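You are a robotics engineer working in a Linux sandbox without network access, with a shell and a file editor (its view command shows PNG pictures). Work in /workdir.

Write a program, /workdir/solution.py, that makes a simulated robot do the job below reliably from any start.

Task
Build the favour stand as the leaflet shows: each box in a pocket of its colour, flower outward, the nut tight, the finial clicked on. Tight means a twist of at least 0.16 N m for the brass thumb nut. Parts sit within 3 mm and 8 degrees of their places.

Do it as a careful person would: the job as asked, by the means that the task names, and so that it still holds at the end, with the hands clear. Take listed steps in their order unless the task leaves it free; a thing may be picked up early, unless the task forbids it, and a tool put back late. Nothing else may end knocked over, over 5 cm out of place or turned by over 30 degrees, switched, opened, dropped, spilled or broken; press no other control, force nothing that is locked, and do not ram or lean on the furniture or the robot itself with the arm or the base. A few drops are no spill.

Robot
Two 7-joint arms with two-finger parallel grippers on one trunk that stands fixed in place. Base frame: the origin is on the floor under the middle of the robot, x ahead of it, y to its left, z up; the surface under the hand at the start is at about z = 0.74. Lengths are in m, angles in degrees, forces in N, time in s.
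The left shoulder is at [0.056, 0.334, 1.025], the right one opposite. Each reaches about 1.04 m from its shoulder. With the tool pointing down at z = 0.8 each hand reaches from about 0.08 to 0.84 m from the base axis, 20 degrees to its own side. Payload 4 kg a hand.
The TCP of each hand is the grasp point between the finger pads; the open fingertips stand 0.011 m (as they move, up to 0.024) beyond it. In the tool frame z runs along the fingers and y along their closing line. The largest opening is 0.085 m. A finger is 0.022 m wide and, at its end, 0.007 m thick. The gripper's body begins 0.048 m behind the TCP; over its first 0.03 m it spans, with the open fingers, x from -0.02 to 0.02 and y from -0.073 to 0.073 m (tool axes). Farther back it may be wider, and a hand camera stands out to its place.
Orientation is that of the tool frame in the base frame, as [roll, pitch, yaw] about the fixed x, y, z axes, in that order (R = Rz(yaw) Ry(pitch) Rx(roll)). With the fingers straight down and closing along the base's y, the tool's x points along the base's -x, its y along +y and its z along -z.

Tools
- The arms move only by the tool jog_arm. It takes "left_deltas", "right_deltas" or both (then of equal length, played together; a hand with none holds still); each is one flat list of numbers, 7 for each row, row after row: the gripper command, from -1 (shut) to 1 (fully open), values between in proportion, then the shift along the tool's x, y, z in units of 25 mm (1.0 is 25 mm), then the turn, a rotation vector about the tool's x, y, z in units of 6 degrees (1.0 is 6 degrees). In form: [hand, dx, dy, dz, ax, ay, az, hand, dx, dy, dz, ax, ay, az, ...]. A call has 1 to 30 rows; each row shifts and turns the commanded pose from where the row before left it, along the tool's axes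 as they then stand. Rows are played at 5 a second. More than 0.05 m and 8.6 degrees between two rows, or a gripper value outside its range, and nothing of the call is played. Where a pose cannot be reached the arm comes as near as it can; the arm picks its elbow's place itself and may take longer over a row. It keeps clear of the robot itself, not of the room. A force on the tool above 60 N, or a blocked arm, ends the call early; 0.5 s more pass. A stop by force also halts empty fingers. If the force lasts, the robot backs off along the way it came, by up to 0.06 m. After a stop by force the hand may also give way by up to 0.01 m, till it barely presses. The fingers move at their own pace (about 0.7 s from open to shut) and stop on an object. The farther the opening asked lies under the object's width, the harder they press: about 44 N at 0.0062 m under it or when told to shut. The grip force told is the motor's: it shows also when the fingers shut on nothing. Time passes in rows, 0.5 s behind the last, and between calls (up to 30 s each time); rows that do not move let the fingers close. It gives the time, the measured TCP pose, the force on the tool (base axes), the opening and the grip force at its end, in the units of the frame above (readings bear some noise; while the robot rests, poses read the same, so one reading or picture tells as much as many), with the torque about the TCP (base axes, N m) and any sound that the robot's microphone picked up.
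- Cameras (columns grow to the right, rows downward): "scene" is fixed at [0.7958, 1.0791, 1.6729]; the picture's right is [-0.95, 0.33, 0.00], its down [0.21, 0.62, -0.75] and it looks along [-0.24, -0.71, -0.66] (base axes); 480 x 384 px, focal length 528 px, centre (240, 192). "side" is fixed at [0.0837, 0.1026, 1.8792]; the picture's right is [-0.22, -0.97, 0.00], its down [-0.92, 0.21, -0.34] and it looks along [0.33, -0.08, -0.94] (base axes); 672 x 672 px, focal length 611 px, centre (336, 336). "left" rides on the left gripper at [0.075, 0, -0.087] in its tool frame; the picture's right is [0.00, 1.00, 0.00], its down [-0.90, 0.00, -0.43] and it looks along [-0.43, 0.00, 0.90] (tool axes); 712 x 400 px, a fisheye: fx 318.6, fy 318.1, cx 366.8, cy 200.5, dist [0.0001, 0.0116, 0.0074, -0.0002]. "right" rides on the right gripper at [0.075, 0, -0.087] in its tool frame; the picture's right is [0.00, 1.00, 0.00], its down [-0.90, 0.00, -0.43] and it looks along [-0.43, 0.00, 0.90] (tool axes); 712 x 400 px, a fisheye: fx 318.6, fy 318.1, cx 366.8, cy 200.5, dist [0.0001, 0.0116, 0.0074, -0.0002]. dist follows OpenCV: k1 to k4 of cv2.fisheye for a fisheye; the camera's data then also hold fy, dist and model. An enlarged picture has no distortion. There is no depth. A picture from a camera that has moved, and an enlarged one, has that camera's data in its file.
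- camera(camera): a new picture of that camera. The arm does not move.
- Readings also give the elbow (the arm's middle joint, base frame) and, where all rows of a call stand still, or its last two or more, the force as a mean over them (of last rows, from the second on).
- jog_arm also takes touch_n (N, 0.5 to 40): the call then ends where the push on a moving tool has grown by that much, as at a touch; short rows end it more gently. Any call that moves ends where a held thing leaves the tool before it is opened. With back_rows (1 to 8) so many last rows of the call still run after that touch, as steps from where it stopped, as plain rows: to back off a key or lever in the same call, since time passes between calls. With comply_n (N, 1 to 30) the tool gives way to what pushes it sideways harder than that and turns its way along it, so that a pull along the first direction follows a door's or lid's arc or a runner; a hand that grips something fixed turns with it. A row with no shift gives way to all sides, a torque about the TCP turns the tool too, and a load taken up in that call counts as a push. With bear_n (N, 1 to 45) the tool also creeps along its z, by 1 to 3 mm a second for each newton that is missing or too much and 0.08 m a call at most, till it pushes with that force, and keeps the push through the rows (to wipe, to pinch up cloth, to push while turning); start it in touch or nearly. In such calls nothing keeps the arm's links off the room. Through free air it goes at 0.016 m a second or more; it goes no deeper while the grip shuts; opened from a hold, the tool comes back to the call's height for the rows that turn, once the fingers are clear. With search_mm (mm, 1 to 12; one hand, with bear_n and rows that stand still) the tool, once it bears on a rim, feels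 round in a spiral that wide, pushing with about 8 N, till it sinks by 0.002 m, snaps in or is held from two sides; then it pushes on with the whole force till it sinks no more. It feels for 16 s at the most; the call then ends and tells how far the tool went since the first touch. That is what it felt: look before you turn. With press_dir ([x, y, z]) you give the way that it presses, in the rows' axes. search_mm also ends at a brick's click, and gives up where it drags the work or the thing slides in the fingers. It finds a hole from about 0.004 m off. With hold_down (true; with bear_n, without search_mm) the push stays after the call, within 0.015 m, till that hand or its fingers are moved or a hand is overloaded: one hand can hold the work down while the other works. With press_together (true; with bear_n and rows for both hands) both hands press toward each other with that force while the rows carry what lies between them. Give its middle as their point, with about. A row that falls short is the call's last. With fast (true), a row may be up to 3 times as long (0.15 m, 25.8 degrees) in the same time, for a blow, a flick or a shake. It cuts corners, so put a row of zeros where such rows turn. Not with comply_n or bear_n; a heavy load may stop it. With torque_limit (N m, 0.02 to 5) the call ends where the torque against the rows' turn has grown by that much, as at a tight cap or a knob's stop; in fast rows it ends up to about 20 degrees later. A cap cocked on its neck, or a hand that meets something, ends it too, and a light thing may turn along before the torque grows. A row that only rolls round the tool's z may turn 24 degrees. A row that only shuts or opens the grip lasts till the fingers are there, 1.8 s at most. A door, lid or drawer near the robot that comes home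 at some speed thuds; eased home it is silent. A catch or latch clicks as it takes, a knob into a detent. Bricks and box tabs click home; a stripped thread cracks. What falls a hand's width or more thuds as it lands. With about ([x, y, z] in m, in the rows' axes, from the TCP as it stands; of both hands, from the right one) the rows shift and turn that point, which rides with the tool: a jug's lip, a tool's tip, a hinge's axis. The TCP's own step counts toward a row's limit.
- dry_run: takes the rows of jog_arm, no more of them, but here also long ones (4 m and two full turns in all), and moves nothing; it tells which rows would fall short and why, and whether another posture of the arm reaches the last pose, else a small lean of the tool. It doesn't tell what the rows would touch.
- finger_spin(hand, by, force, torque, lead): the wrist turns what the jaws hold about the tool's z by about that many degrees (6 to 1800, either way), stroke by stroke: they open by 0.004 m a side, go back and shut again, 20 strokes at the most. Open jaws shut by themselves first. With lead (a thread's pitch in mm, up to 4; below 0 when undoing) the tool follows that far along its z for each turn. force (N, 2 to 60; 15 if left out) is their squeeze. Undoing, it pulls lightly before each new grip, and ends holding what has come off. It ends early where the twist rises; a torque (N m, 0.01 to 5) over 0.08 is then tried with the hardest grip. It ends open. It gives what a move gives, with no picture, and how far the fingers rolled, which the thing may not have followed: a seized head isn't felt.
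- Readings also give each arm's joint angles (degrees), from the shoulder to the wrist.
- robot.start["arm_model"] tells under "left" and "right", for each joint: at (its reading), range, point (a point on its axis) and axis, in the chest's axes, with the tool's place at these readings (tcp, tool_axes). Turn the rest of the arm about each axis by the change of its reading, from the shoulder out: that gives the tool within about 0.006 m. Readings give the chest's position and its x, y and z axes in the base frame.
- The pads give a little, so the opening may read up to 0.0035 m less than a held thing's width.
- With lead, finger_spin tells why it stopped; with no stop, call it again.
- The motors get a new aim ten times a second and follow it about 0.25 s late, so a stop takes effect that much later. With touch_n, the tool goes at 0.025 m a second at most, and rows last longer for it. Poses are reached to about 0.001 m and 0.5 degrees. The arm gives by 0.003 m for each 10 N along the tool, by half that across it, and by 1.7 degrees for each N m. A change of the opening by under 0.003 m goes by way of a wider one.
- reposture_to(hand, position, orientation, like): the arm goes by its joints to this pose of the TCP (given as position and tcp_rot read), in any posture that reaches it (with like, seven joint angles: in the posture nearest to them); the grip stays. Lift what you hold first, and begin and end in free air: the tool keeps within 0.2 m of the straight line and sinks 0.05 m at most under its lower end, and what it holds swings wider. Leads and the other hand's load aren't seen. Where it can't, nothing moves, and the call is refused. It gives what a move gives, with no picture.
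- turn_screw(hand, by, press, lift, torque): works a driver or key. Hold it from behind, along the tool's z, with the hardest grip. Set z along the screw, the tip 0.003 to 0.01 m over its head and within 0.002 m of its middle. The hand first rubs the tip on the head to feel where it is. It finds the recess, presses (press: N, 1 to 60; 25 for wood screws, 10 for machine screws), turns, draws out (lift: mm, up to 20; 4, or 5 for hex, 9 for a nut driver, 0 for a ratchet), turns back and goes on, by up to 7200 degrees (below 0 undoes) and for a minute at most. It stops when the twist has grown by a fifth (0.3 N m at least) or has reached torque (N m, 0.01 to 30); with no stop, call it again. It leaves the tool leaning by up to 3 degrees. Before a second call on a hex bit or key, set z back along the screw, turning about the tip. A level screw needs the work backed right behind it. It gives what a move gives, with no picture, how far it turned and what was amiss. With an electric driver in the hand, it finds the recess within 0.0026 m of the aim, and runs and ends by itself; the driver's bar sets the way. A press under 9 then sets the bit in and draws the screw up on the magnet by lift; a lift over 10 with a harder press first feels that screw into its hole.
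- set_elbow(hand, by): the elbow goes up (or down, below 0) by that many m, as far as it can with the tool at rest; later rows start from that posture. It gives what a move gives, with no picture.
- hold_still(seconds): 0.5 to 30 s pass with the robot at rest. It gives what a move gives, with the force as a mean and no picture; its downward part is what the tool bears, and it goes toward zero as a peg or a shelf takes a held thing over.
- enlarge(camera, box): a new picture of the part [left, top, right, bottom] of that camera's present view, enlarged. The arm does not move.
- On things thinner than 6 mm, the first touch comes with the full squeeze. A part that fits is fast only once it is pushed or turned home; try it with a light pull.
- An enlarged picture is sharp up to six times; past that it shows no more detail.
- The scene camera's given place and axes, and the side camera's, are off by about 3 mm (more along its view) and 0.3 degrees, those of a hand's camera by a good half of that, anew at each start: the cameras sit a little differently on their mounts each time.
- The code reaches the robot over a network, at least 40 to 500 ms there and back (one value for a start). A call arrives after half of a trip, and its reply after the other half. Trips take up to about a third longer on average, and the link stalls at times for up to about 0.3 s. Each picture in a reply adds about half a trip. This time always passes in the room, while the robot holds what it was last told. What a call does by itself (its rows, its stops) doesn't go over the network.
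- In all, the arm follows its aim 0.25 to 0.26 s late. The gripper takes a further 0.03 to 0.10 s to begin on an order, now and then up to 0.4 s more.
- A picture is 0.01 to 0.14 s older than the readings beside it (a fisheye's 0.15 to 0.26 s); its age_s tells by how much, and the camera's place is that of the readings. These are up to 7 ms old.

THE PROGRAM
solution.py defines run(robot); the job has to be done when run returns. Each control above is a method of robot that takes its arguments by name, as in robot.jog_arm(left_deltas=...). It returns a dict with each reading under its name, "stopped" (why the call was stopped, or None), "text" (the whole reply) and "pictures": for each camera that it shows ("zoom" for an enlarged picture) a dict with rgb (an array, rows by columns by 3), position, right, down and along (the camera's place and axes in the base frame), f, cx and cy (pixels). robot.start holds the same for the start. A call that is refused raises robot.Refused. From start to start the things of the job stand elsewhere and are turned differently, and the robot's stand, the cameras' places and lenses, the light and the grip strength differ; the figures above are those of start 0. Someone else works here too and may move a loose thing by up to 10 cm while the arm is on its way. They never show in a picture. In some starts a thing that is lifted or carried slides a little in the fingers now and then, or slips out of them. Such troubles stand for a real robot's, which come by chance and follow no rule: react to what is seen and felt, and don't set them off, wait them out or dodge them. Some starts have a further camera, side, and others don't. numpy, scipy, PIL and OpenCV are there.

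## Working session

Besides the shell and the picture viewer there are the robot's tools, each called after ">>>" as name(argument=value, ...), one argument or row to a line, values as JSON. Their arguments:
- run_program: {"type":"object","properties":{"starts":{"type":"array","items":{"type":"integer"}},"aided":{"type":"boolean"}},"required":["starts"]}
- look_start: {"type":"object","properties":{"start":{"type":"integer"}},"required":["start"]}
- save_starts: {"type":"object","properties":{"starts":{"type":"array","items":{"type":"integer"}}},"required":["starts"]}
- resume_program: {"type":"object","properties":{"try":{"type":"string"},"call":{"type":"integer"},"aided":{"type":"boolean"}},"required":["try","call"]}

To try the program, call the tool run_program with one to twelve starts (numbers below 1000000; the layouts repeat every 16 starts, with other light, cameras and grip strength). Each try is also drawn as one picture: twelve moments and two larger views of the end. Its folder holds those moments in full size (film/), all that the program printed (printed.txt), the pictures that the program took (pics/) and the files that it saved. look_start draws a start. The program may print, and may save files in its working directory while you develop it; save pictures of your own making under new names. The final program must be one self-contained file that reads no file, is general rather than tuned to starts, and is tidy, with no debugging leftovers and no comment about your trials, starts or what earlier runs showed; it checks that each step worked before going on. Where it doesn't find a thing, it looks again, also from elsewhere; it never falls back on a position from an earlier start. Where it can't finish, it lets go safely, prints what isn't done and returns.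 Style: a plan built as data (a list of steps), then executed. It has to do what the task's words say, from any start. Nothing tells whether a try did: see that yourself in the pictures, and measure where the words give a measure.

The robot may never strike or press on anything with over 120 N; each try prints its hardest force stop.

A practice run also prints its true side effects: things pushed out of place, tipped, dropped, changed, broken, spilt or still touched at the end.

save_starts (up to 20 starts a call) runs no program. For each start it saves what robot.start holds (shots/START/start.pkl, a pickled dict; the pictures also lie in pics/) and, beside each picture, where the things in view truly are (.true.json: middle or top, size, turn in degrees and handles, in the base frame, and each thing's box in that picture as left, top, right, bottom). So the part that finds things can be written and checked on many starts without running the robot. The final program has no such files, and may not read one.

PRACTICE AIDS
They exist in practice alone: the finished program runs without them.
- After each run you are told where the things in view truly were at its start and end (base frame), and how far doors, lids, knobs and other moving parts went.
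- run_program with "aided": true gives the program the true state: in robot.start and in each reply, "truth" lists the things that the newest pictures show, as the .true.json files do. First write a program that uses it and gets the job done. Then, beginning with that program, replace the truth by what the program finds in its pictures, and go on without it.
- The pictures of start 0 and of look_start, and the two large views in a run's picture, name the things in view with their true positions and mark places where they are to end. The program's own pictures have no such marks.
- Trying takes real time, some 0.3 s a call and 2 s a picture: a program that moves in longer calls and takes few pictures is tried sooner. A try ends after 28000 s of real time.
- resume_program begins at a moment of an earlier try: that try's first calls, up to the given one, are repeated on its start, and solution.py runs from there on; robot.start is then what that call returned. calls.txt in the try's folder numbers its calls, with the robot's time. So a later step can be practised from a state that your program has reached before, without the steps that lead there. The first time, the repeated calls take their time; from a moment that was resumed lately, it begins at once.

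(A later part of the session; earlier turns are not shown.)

View /workdir/tmp/m.png

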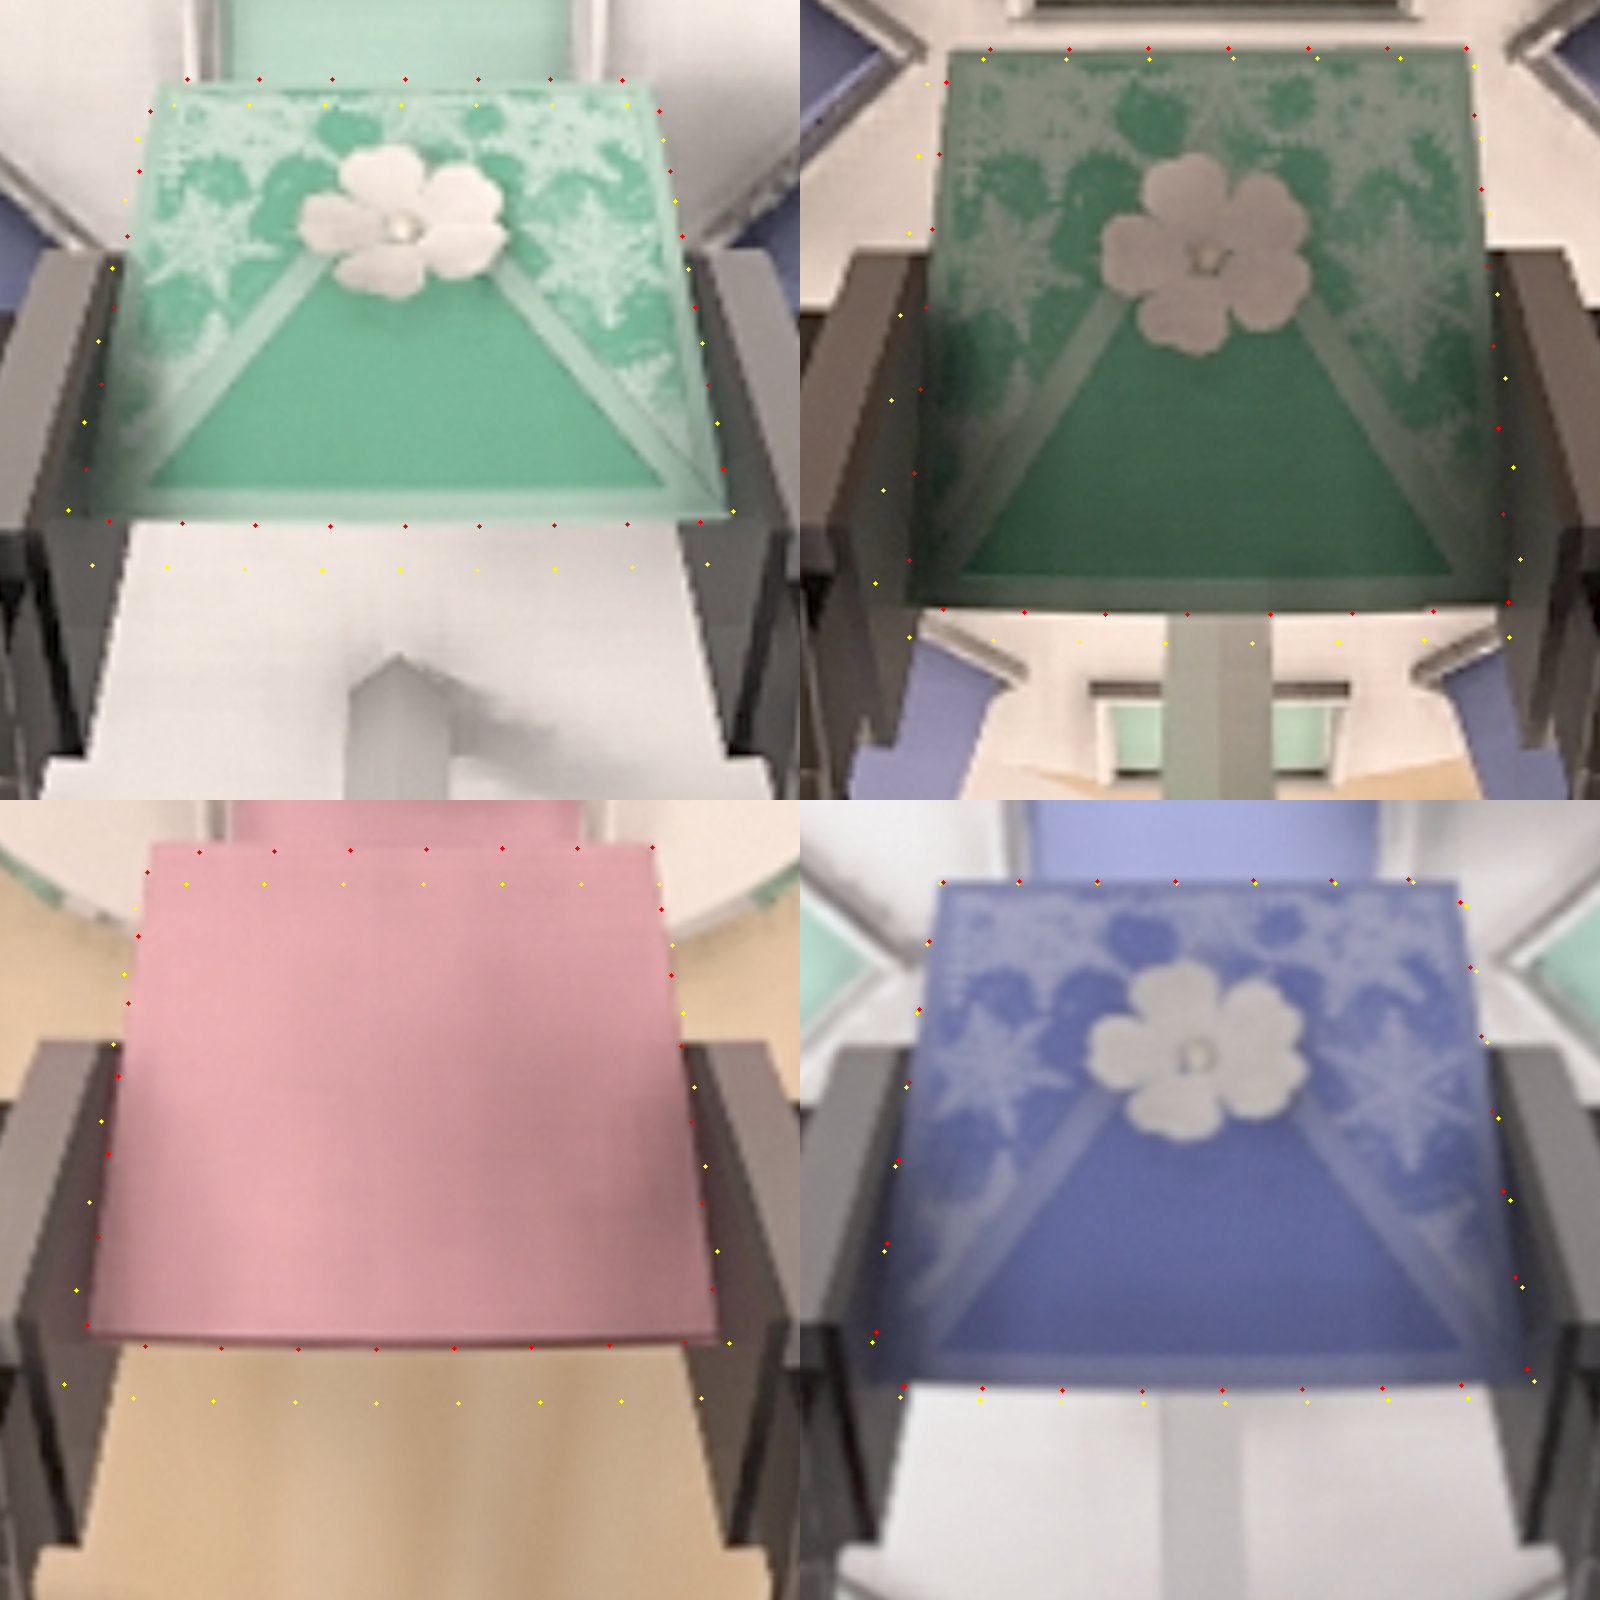

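```bash
cd /workdir; wc -l src/*; cat src/60_job.py
```

```text
  129 src/10_frames.py
  267 src/20_parts.py
  256 src/30_vision.py
  288 src/35_finding.py
  257 src/40_arm.py
  133 src/50_planning.py
  614 src/60_job.py
 1944 total
# ---------------------------------------------------------------------------- the job

# Where the parts of a kind go: their poses on the parent part; how far above them they first meet
# what they fit into; from how far above they are brought down; and how far above they may be let go.
Seating = namedtuple("Seating", "kind parent seats mouth rise slack")

# Survey poses of the left hand: offset from the board's middle, height, and forward tilt.
SURVEY = [((-0.05, 0.44), 1.05, 5), ((0.11, 0.42), 1.05, 25), ((0.1, 0.27), 1.07, 45),
          ((0.04, 0.08), 1.07, 50), ((-0.03, 0.16), 1.05, 10)]
TIGHT = 0.21  # N m, with a margin over what the task asks for
NUT_HOME = 0.1565  # the height of the tightened nut on the base


def looking_down(x, y, z, tilt):
    return shift(x, y, z) @ turn("z", 180) @ DOWN @ turn("y", tilt)


def furniture(board):
    """The table and what stands round it, placed by the board."""
    far, high = 2.0, (0.5, 2.0)
    around = [block((-far, far), (-far, far), (0.5, TABLE_TOP)),
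              block(*np.outer(BOARD_HALF + 0.004, (-1, 1)), (0.7, BOARD_TOP)),
              block((-far, far), (-far, -0.68), high),
              block((0.59, far), (-far, far), high),
              block((-0.1, far), (0.7, far), (0.5, 0.95)),
              block((0.32, far), (0.34, far), (1.05, 2.0)),
              block((0.32, far), (-far, -0.34), (1.05, 2.0))]
    return [solid.at(frame(board)) for solid in around]


def leaflet_solid(pose):
    """The room that the leaflet and its prop take up."""
    height = 0.27
    side = [(-0.01, 0), (0.2, 0), (LEAFLET_LEAN * height - 0.01, height), (0.2, height)]
    return Solid([(x, y, TABLE_TOP + z) for x, z in side for y in (-0.235, 0.235)]).at(pose)


def misfit(thing, seat):
    """How far a thing is from a seat, in metres and in degrees."""
    kind, poses = thing.kind, [thing.pose @ flip for flip in thing.kind.flips]
    if kind.is_round:
        tilt = min(angle(pose[:3, 2], seat[:3, 2]) for pose in poses)
    else:
        tilt = min(norm(rotation_between(thing.pose @ yaw, seat)) for yaw in kind.turns)
    return norm(thing.middle - apply(seat, kind.middle)), tilt


def is_seated(thing, seat):
    distance, tilt = misfit(thing, seat)
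    return distance < (0.005 if thing.kind.is_round else 0.003) and tilt < 7  # the rod centres round parts


class Job:
    def __init__(self, robot):
        self.link = Link(robot)
        self.arms = [Arm(self.link, "left"), Arm(self.link, "right")]
        self.trunk = [block((-0.1, 0.17), (-0.48, 0.48), (0.5, 0.747)),
                      block((0.02, 0.1), (-0.04, 0.04), (0.7, 2.0))]
        self.trunk += [lathe((0.05, 0.7), (0.05, 1.06), count=8).at(frame(arm.shoulder * [1, 1, 0]))
                       for arm in self.arms]
        # Till the room has been seen, the hands stay high and near.
        self.room = [block((-2, 2), (-2, 2), (0.5, 0.94)), block((0.7, 2), (-2, 2), (0.5, 2)),
                     block((-2, 2), (-2, -0.58), (0.5, 2))]
        self.board, self.things, self.parking_room = None, [], {}
        self.up_to_date, self.twist = False, 0.0

    # -- what is where

    def built(self, kind=None):
        return [thing for thing in self.things if thing.built and kind in (None, thing.kind)]

    def loose(self, kind=None):
        return [thing for thing in self.things if not thing.built and kind in (None, thing.kind)]

    def others(self, *things):
        return [thing for thing in self.things if thing not in things]

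    def obstacles(self, arm, *ignored):
        """All that an arm has to keep clear of, with the other arm parked."""
        things = [solid for thing in self.others(arm.load, *ignored) for solid in thing.solids]
        return self.room + self.trunk + things + self.parking_room[self.other(arm).name]

    def other(self, arm):
        return self.arms[arm is self.arms[0]]

    def free_seats(self, seating):
        seats = [self.built(seating.parent)[0].pose @ seat for seat in seating.seats]
        return [seat for seat in seats
                if all(misfit(thing, seat)[0] > 0.02 for thing in self.built(seating.kind))]

    # -- getting about

    def travel(self, arm, way, solids=None):
        if solids is None:
            self.park(self.other(arm))
            solids = self.obstacles(arm)
        goal = arm.exact(way.joints, way.pose)
        for stop in route(arm, goal, solids)[:-1]:
            arm.swing(stop)
        arm.swing(goal, way.pose)

    def visit(self, arm, pose):
        """Takes a hand to a pose, if it can get there."""
        way = reach(arm, [pose], arm.width, self.obstacles(arm))
        if way:
            self.travel(arm, way)
        return way

    def park(self, arm):
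        if not arm.parked:
            solids = self.room + self.trunk + self.other(arm).solids
            solids += [solid for thing in self.others(arm.load) for solid in thing.solids]
            pose = looking_down(0.36, 0.36 * arm.side, 1.07, 25)
            self.travel(arm, reach(arm, [pose], arm.width, self.room), solids)
            arm.parked, arm.home, self.parking_room[arm.name] = True, [arm.joints], arm.solids

    # -- looking

    def snapshot(self, arm, *zoom):
        view = arm.look(*zoom)
        view.screen += arm.load.solids if arm.load else []
        return view

    def first_look(self):
        """Parks the hands, and learns the cameras' white and where the table stands."""
        views = []
        for arm in sorted(self.arms, key=lambda arm: -abs(arm.pose[1, 3])):
            self.park(arm)
            own = [arm.first_view, arm.look()]
            balance_white(own)
            views += own
        self.board = find_board(views)
        self.room = furniture(self.board) + [block((self.board[0] + 0.26, 2), (-2, 2), (0.5, 1.02))]

    def sweep(self, offset):
        """Wide views of the whole table from both hands."""
        views = []
        for arm in sorted(self.arms, key=lambda arm: arm.parked):
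            for (x, y), z, tilt in SURVEY:
                x, y = self.board[:2] + offset + [x, y * arm.side]
                if self.visit(arm, looking_down(x, y, z, tilt)):
                    if not arm.load and arm.opening < OPEN:
                        arm.grip(OPEN)
                    views.append(self.snapshot(arm))
            self.park(arm)
            views.append(self.snapshot(arm))
        return views

    def circle_stand(self, arm):
        """Close views of the stand, with the camera on different sides of it."""
        centre, views = self.built(BASE)[0].pose[:3, 3], []
        x, y = (centre - arm.shoulder)[:2]
        lean = turn("z", np.degrees(np.arctan2(y, x))) @ turn("y", -np.clip(100 * np.hypot(x, y) - 50, 0, 25))
        for roll in (260, 180, 100):
            pose = frame(centre + [0, 0, 0.035]) @ lean @ turn("z", roll) @ DOWN @ shift(z=-0.235)
            if self.visit(arm, pose):
                views.append(self.snapshot(arm, centre + [0, 0, 0.02], 0.14))
        return views

    def fit_stand(self, parts, views, play, reaches=COARSE):
        """Fits parts of the stand as one body that slides on the board."""
        return fit(parts, views, self.others(*parts), parts[0].pose,
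                   (play, play, 1e-5), (0.001, 0.001, 1000 * play), reaches)

    def find_stand(self, views):
        """Finds the base, and moves along with it what has been built on it."""
        stand = self.built()
        result = stand and self.fit_stand(stand, views, 0.003)
        if result and result.support > 0.65:
            self.move_stand(result.motion)
        elif not (base := find_plate(BASE, views, [], [BOARD_TOP])):
            return False
        elif stand:
            pose = min((base.pose @ yaw for yaw in BASE.turns),
                       key=lambda pose: norm(rotation_between(pose, stand[0].pose)))
            pose[2, 3] = stand[0].pose[2, 3]
            self.move_stand(pose @ inv(stand[0].pose))
            self.move_stand(self.fit_stand(stand, views, 0.005).motion)
        else:
            base.built, self.things = True, [base]
            calibrate(base, views + [view for arm in self.arms[::-1] for view in self.circle_stand(arm)])
        if self.built(TIER):
            self.follow_stand(views, TIER)
        return True

    def move_stand(self, motion):
        for thing in self.built():
            thing.pose = motion @ thing.pose

    def survey(self):
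        """Finds everything anew, looking from other places while something is missing."""
        if self.up_to_date:
            return
        if self.board is None:
            self.first_look()
        views, held = [], [arm.load for arm in self.arms if arm.load]
        for offset in ((0, 0), (0.05, 0.07), (-0.06, -0.07)):
            views = views[-12:] + self.sweep(offset)
            if not self.things:
                for arm in self.arms:
                    balance_white([view for view in views if view.camera is arm.camera])
                self.board = find_board(views)
                self.room = furniture(self.board) + [leaflet_solid(find_leaflet(views, self.board))]
            if self.find_stand(views):
                stand = [thing for thing in self.built() if not self.is_gone(thing, views)]
                area = [block((-0.21, 0.5), (-0.69, 0.69), (0, 0.87)).at(frame(self.board)),
                        lathe((0.03, 0), (0.03, 0.2)).at(stand[0].pose)]
                self.things = stand + held + find_parts(views, stand + held, area)
                self.up_to_date = True
                if len(self.things) == sum(KIT.values()):
                    return
        if not self.up_to_date:
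            raise Unfinished("the base was not found")

    def is_gone(self, thing, views):
        if isinstance(thing.kind, Plate):
            return False
        share = colour_share(thing, views, self.others(thing))
        return share is not None and share < 0.2

    def follow_stand(self, views, parent=BASE):
        """Checks on the stand and follows it if it has shifted a little; the tier has play on the rod."""
        stand = self.built()
        if parent is TIER:
            stand = self.built(TIER) + self.built(PINK)
        result = self.fit_stand(stand, views, 0.002, COARSE[1:])
        if result.count >= 24:
            if result.support < 0.5:
                raise Surprise("the stand is not where it was")
            for thing in self.built():
                turns_along = parent is BASE or thing in stand
                moved = result.motion if turns_along else frame(
                    apply(result.motion, stand[0].middle) - stand[0].middle)
                thing.pose = moved @ thing.pose

    def check_neighbours(self, thing, view):
        for other in self.loose():
            if other is not thing and norm(other.middle - thing.middle) < 0.2 and self.is_gone(other, [view]):
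                raise Surprise(f"a {other.kind.name} is not where it was")

    def check_load(self, arm, view):
        """Measures how the part sits in the fingers; gives False if it is not made out."""
        seen, agreed = find_in_hand(arm.load, arm.pose, view, self.others(arm.load))
        if agreed > 0.5:
            arm.load.pose, arm.hold = seen.pose, inv(arm.pose) @ seen.pose
        return agreed > 0.5

    # -- choosing

    def picks(self, thing, grasps):
        found = []
        for arm in self.arms:
            obstacles = self.obstacles(arm, thing)
            found += filter(None, (plan_pick(arm, thing, grasp, obstacles) for grasp in grasps))
        return found

    def endings(self, seating, seat, *ignored):
        """For each arm and grasp that can bring a part to the seat, what that costs."""
        kind, costs = seating.kind, {}
        for arm in self.arms:
            obstacles = self.obstacles(arm, *ignored)
            for grasp in kind.grasps:
                place = plan_place(arm, inv(grasp.pose), grasp.width,
                                   [seat @ yaw for yaw in kind.turns], seating.rise, obstacles)
                if place:
                    costs[arm, id(grasp)] = place.cost + 2 * arm.parked
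        return costs

    def free_spots(self, thing):
        """Places on the board with room round them, the handiest first."""
        half = BOARD_HALF - (0.086 if thing.kind is TIER else 0.045)
        spots = grid(np.linspace(-half[0], half[0], 7), np.linspace(-half[1], half[1], 21), BOARD_TOP)
        spots = spots.reshape(-1, 3) + self.board
        solids = [solid for other in self.others(thing) for solid in other.solids]
        room = gaps(spots[:, None] + [0, 0, 0.008], solids, 0.2).min(1) - thing.kind.radius
        cost = norm(spots[:, :2] - [0.42, 0], axis=1) + 4 * (0.06 - room).clip(min=0)
        return [spots[index] for index in np.argsort(cost) if room[index] > 0.02]

    def plan_relay(self, thing, picks, wanted):
        """A pick, and a place on the board from which one of the wanted grasps can take over.

        Failing that, a place where the thing at least lies in a better way.
        """
        kind, fallback = thing.kind, None
        obstacles = {arm: self.obstacles(arm, thing) for arm in self.arms}
        takers = [(arm, grasp) for arm in self.arms for grasp in kind.grasps if (arm, id(grasp)) in wanted]
        takers.sort(key=lambda taker: taker[1].cost + wanted[taker[0], id(taker[1])])
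        for rest, spot in itertools.product(kind.rests, self.free_spots(thing)[:12]):
            lying = shift(z=-apply(rest, kind.skin)[:, 2].min()) @ rest
            lying = frame(-apply(lying, kind.middle) * [1, 1, 0]) @ lying
            options = []
            for yaw, pick in itertools.product(yaws(30), sorted(picks, key=lambda pick: pick.cost)[:6]):
                target = frame(spot) @ yaw @ lying
                place = plan_lay(pick.arm, inv(pick.grasp.pose), pick.grasp.width, target, obstacles[pick.arm])
                if place:
                    options.append((pick.cost + place.cost, pick, target))
            for _, pick, target in sorted(options, key=lambda option: option[0]):
                fallback = fallback or (pick, target)
                if not takers or any(plan_pick(arm, Thing(kind, target), grasp, obstacles[arm])
                                     for arm, grasp in takers[:4]):
                    return pick, target
            if fallback and rest is not kind.rests[0]:
                break
        return fallback

    def choose(self, seating):
        """The next pick for a seating, with either its seat or a place on the board."""
        things = self.loose(seating.kind)
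        if not things:
            raise Unfinished(f"no {seating.kind.name} was found")
        picks = {thing: self.picks(thing, thing.kind.grasps) for thing in things}
        astray = [thing for thing in things if norm(thing.middle[:2] - self.built(BASE)[0].middle[:2]) < 0.15]
< truncated lines 322-323 >
...elf.free_seats(seating):
            endings = self.endings(seating, seat, *astray)
            wanted.update(endings)
            options = [(pick.cost + endings[pick.arm, id(pick.grasp)], pick, seat)
                       for thing in astray or things for pick in picks[thing]
                       if (pick.arm, id(pick.grasp)) in endings]
            if options:
                direct.append(min(options, key=lambda option: option[0]))
        if direct:  # the hardest seat first, while there is still a choice of parts
            _, pick, seat = max(direct, key=lambda option: option[0])
            return pick, seat, True
        for thing in sorted(things, key=lambda thing: min([pick.cost for pick in picks[thing]] + [np.inf])):
            picks[thing] = picks[thing] or self.picks(thing, thing.kind.rough_grasps)
            relay = picks[thing] and wanted and self.plan_relay(thing, picks[thing], wanted)
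            if relay:
                return (*relay, False)
        # Something is in the way: move the nearest loose thing aside.
        focus = things[0].middle if wanted else self.free_seats(seating)[0][:3, 3]
        for thing in sorted(self.loose(), key=lambda thing: norm(thing.middle - focus)):
            if (thing is not things[0] or not wanted) and norm(thing.middle - focus) < 0.15:
                relay = self.plan_relay(thing, self.picks(thing, thing.kind.grasps), {})
                if relay:
                    return (*relay, False)
        raise Surprise(f"no way was found to bring the {seating.kind.name} to its place")

    # -- handling

    def pick_up(self, pick):
        """Takes up a part; gives False if a close look calls for another plan."""
        arm, thing, kind = pick.arm, pick.thing, pick.thing.kind
        self.travel(arm, pick.reach)
        arm.grip(pick.opening)
        wide = arm.look()
        self.check_neighbours(thing, wide)
        views = [wide] if isinstance(kind, (Box, Plate)) else [arm.look(thing.middle, kind.radius + 0.015)]
        others = self.others(thing)
        seen, agreed = refit(Thing(kind, thing.pose @ pick.symmetry), views, others,
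                             (0.004, 0.004, 0.001), (3, 3, 8))
        if agreed < 0.6:
            raise Surprise(f"the {kind.name} is not where it was")
        seen = settle(seen, agreed, views, others)[0]
        same = not isinstance(kind, Box) or face_flower(seen, views, others)
        thing.pose, tool = seen.pose, seen.pose @ pick.grasp.pose
        if not same or not reach(arm, [tool @ BACK_OFF, tool], pick.opening, self.obstacles(arm, thing)):
            return False
        arm.glide(tool @ shift(z=-0.04))
        if arm.glide(tool, touch_n=5)["stopped"]:
            arm.glide(arm.pose @ BACK_OFF)
            raise Surprise(f"the fingers met something beside the {kind.name}")
        arm.grip(pick.grasp.width - kind.squeeze)
        if not arm.gripping or abs(arm.width - pick.grasp.width) > 0.004:
            arm.grip(pick.opening)
            arm.glide(arm.pose @ BACK_OFF)
            raise Surprise(f"the fingers did not close on the {kind.name} as expected")
        # The pads have centred the part between them.
        error = inv(tool) @ arm.pose
        arm.load, arm.hold = thing, shift(-error[0, 3], 0, -error[2, 3]) @ inv(pick.grasp.pose)
        base = self.built(BASE)[0].pose
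        on_rod = norm((thing.middle - base[:3, 3])[:2]) < 0.015
        rise = max(0.06, on_rod * (base[2, 3] + STUD_TOP + 0.02 - thing.pose[2, 3]))
        arm.glide(shift(z=rise) @ arm.pose)
        return True

    def let_go(self, arm):
        arm.load = None
        arm.grip(arm.width + 0.011)
        arm.glide(arm.pose @ BACK_OFF)

    def set_aside(self, arm, target=None):
        """Sets the load down on the board."""
        thing = arm.load
        place = target is not None and plan_lay(arm, arm.hold, arm.width, target, self.obstacles(arm))
        if not place:
            grasp = Grasp(inv(arm.hold), arm.width, 0)
            relay = self.plan_relay(thing, [Pick(0, arm, thing, None, grasp, None, None)], {})
            place = relay and plan_lay(arm, arm.hold, arm.width, relay[1], self.obstacles(arm))
        if place:
            self.travel(arm, place.reach)
            self.check_load(arm, arm.look())
        else:
            self.park(arm)
        depth = apply(arm.pose, arm.skin)[:, 2].min() - TABLE_TOP + 0.003
        goal = shift(z=-depth) @ arm.aim
        if place and norm(rotation_between(thing.pose, place.target)) < 25:
            goal = shift(z=-0.012) @ place.target @ inv(arm.hold)
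        arm.glide(goal, slow=0.018, touch_n=3)
        self.let_go(arm)

    def seat_load(self, arm, seating, seat):
        """Brings the load to a seat and lowers it home; gives False if it would not go."""
        kind, thing, parent = seating.kind, arm.load, self.built(seating.parent)[0]
        place = plan_place(arm, arm.hold, arm.width, [seat @ yaw for yaw in kind.turns],
                           seating.rise, self.obstacles(arm))
        if not place:
            return False
        on_parent = inv(parent.pose) @ place.target
        self.travel(arm, place.reach)
        for _ in range(3):
            view = arm.look()
            self.follow_stand([view], seating.parent)
            if not isinstance(kind, Box):
                view = arm.look(thing.middle, kind.radius + 0.012)
            target = parent.pose @ on_parent
            if not (self.check_load(arm, view) and norm(rotation_between(thing.pose, target)) < 30
                    and plan_place(arm, arm.hold, arm.width, [target], seating.rise, self.obstacles(arm))):
                return False
            above = shift(z=seating.rise) @ target @ inv(arm.hold)
            arm.glide(above)
            if self.lower(arm, seating, target):
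                return True
            arm.glide(shift(z=(above - arm.pose)[2, 3]) @ arm.pose)
        return False

    def lower(self, arm, seating, target):
        """Lowers the load, feeling for the way in if it stops short of its seat."""
        def height():
            return arm.load.pose[2, 3] - target[2, 3]

        def is_stopped_above(level, slow):
            return arm.glide(shift(z=level) @ target @ inv(arm.hold), slow=slow, touch_n=4)["stopped"]

        if seating.mouth > 0.015 and is_stopped_above(seating.mouth - 0.006, 0.012):
            arm.feel_in(6)
            if height() > seating.mouth - 0.003:
                return False
            target = shift(*(arm.load.pose - target)[:2, 3]) @ target
        if seating.kind is FINIAL:
            clicks = self.link.clicks
            is_stopped_above(-0.003, 0.016)
            if self.link.clicks == clicks:
                arm.feel_in(12)
            return self.link.clicks > clicks or self.resists_pull(arm)
        while True:  # a part that rubs on the rod goes on from where the hand has given way
            before = height()
            is_stopped_above(-0.004, 0.014)
            if height() < seating.slack or before - height() < 0.002:
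                return height() < seating.slack
            target = shift(*(arm.load.pose - target)[:2, 3]) @ target

    def resists_pull(self, arm):
        step = [*(0.0003 * arm.pose[2, :3]), 0, 0, 0]
        return bool(arm.jog([step] * 20, touch_n=2.5)["stopped"]) and arm.read("contact_force")[2] < -1

    def confirm(self, arm, thing, seating):
        """Looks whether a part that has been let go sits in its seat."""
        kind = thing.kind
        seat = min(self.free_seats(seating), key=lambda seat: misfit(thing, seat)[0])
        view = arm.look() if isinstance(kind, (Box, Plate)) else arm.look(thing.middle, kind.radius + 0.015)
        guess = Thing(kind, shift(*(seat - thing.pose)[:3, 3]) @ thing.pose, built=True)
        play = ((0.002, 0.002, 0.001), (3, 3, 4)) if isinstance(kind, Box) else ((0.0007, 0.0007, 0.001), (1, 1, 4))
        seen, agreed = refit(guess, [view], self.others(thing), *play, COARSE[1:])
        if agreed > 0.5 and is_seated(seen, seat):
            thing.pose, thing.built = seen.pose, True
        elif kind is FINIAL:  # it has been heard or felt to hold
            thing.built = True
        else:
            raise Surprise(f"the {kind.name} does not sit in its place")

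    # -- the steps

    def put(self, seating):
        """Fills all seats of a seating."""
        for _ in range(6 * len(seating.seats)):
            for seat, thing in itertools.product(self.free_seats(seating), self.loose(seating.kind)):
                held = any(arm.load is thing for arm in self.arms)
                thing.built |= is_seated(thing, seat) and not held and seating.kind is not FINIAL
            if not self.free_seats(seating):
                return
            arm = next((arm for arm in self.arms if arm.load), None)
            if arm:
                self.set_aside(arm)
                continue
            pick, target, is_seat = self.choose(seating)
            if not self.pick_up(pick):
                continue
            if not is_seat:
                self.set_aside(pick.arm, target)
            elif self.seat_load(pick.arm, seating, target):
                self.let_go(pick.arm)
                self.confirm(pick.arm, pick.thing, seating)
            else:
                self.set_aside(pick.arm)
                raise Surprise(f"the {seating.kind.name} did not go in")
        raise Unfinished(f"the {seating.kind.name} would not go into its place")

    def tighten(self):
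        """Spins the nut down with the fingers, then measures its twist."""
        if self.twist >= TIGHT:
            return
        nut, base, grasp = self.built(NUT)[0], self.built(BASE)[0], NUT.grasps[0]
        height = max(nut.middle[2] - NUT.middle[2] - base.pose[2, 3], NUT_HOME)
        targets = [base.pose @ shift(z=height) @ yaw for yaw in NUT.turns]
        places = [(plan_place(arm, inv(grasp.pose), 0.04, targets, 0.04, self.obstacles(arm, nut)), arm)
                  for arm in self.arms]
        place, arm = min((pair for pair in places if pair[0]), default=(None, None),
                         key=lambda pair: pair[0].cost + 5 * pair[1].parked)
        if not place:
            raise Surprise("no hand gets at the nut")
        on_base = inv(base.pose) @ place.target
        self.travel(arm, place.reach)
        arm.grip(0.045)
        self.follow_stand([arm.look()], TIER)
        unloaded = arm.torque()
        if arm.glide(base.pose @ on_base @ grasp.pose, touch_n=5)["stopped"]:
            raise Surprise("the fingers met something beside the nut")
        for _ in range(7):
            if arm.act("finger_spin", hand=arm.name, by=1800, lead=1, torque=TIGHT)["stopped"]:
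                self.twist = arm.try_twist(unloaded + TIGHT) - unloaded
                if self.twist >= TIGHT or arm.width < grasp.width - 0.004:
                    break
        arm.grip(0.045)
        arm.glide(arm.pose @ BACK_OFF)
        home = base.pose @ shift(z=NUT_HOME)
        seen, agreed = refit(Thing(NUT, home), [arm.look(home[:3, 3], 0.035)], self.others(nut),
                             (0.0005, 0.0005, 0.004), (1, 1, 1))
        nut.pose = seen.pose
        if agreed < 0.5 or abs(nut.middle[2] - NUT.middle[2] - home[2, 3]) > 0.0033 or self.twist < TIGHT:
            self.twist = 0.0
            raise Surprise("the nut is not down and tight")
        print(f"The nut holds a twist of {self.twist:.2f} N m.")

    def inspect(self):
        """Looks over the finished stand from all sides; this leaves the hands parked."""
        views = self.sweep((0, 0))
        self.find_stand(views)
        for seating in SEATINGS:
            seats = [self.built(seating.parent)[0].pose @ seat for seat in seating.seats]
            for box in self.built(seating.kind):
                seen, agreed = refit(box, views, self.others(box), [0.002] * 3, [4] * 3)
                face_flower(seen, views, self.others(box))
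                box.built = agreed > 0.5 and any(is_seated(seen, seat) for seat in seats)
        for thing in self.built(FINIAL):
            thing.built = not self.is_gone(thing, views)
        if self.loose():
            raise Surprise(f"a {self.loose()[0].kind.name} does not sit in its place")

    def recover(self):
        """Takes empty hands up and away from the work after a surprise."""
        self.up_to_date = False
        for arm in self.arms:
            if not arm.parked and arm.pose[2, 3] < 0.97:
                arm.glide(shift(z=0.04) @ arm.pose)

    def give_up(self):
        """Puts down what is held and takes the hands clear, as far as that can be done."""
        for arm in self.arms:
            try:
                if arm.load:
                    self.set_aside(arm)
                self.park(arm)
            except (Surprise, Unfinished) as trouble:
                print(f"While clearing up: {trouble}.")


def in_pockets(kind, plate):
    return Seating(kind, plate, [pose for colour, pose in plate.pockets if colour == kind.colour],
                   mouth=0.006, rise=0.065, slack=0.0025)


def on_rod(kind, height, meets):
    return Seating(kind, BASE, [shift(z=height)], mouth=meets - height, rise=STUD_TOP + 0.02 - height,
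                   slack=0.005 if kind is NUT else 0.012)


SEATINGS = [in_pockets(BLUE, BASE), in_pockets(MINT, BASE), in_pockets(PINK, TIER)]
Step = namedtuple("Step", "words action arguments", defaults=[()])
PLAN = [
    Step("find the base and the parts", Job.survey),
    Step("four blue boxes in the blue pockets", Job.put, [SEATINGS[0]]),
    Step("four mint boxes in the mint pockets", Job.put, [SEATINGS[1]]),
    Step("the long pillar on the rod", Job.put, [on_rod(PILLAR, 0.014, SHOULDER)]),
    Step("the upper tier on the rod", Job.put, [on_rod(TIER, 0.089, SHOULDER)]),
    Step("the short collar on the rod", Job.put, [on_rod(COLLAR, 0.115, SHOULDER)]),
    Step("the nut on the stud", Job.put, [on_rod(NUT, 0.161, STUD_TOP)]),
    Step("the nut tight", Job.tighten),
    Step("four pink boxes in the pink pockets", Job.put, [SEATINGS[2]]),
    Step("the finial clicked on", Job.put, [on_rod(FINIAL, 0.172, STUD_TOP)]),
    Step("a last look, and the hands clear", Job.inspect),
]
SETBACKS = 12


def run(robot):
    """Works through the plan. After a surprise it starts over; steps that are done pass at once."""
    job, done = Job(robot), 0
    for setback in range(SETBACKS):
        try:
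            if setback:
                job.recover()
            for index, step in enumerate(PLAN):
                step.action(job, *step.arguments)
                done = max(done, index + 1)
            print("The favour stand is built.")
            return
        except Surprise as surprise:
            print(f"Looking again: {surprise}.")
        except Unfinished as trouble:
            print(f"Cannot go on: {trouble}.")
            break
    job.give_up()
    print("Not done: " + "; ".join(step.words for step in PLAN[done:]) + ".")
```

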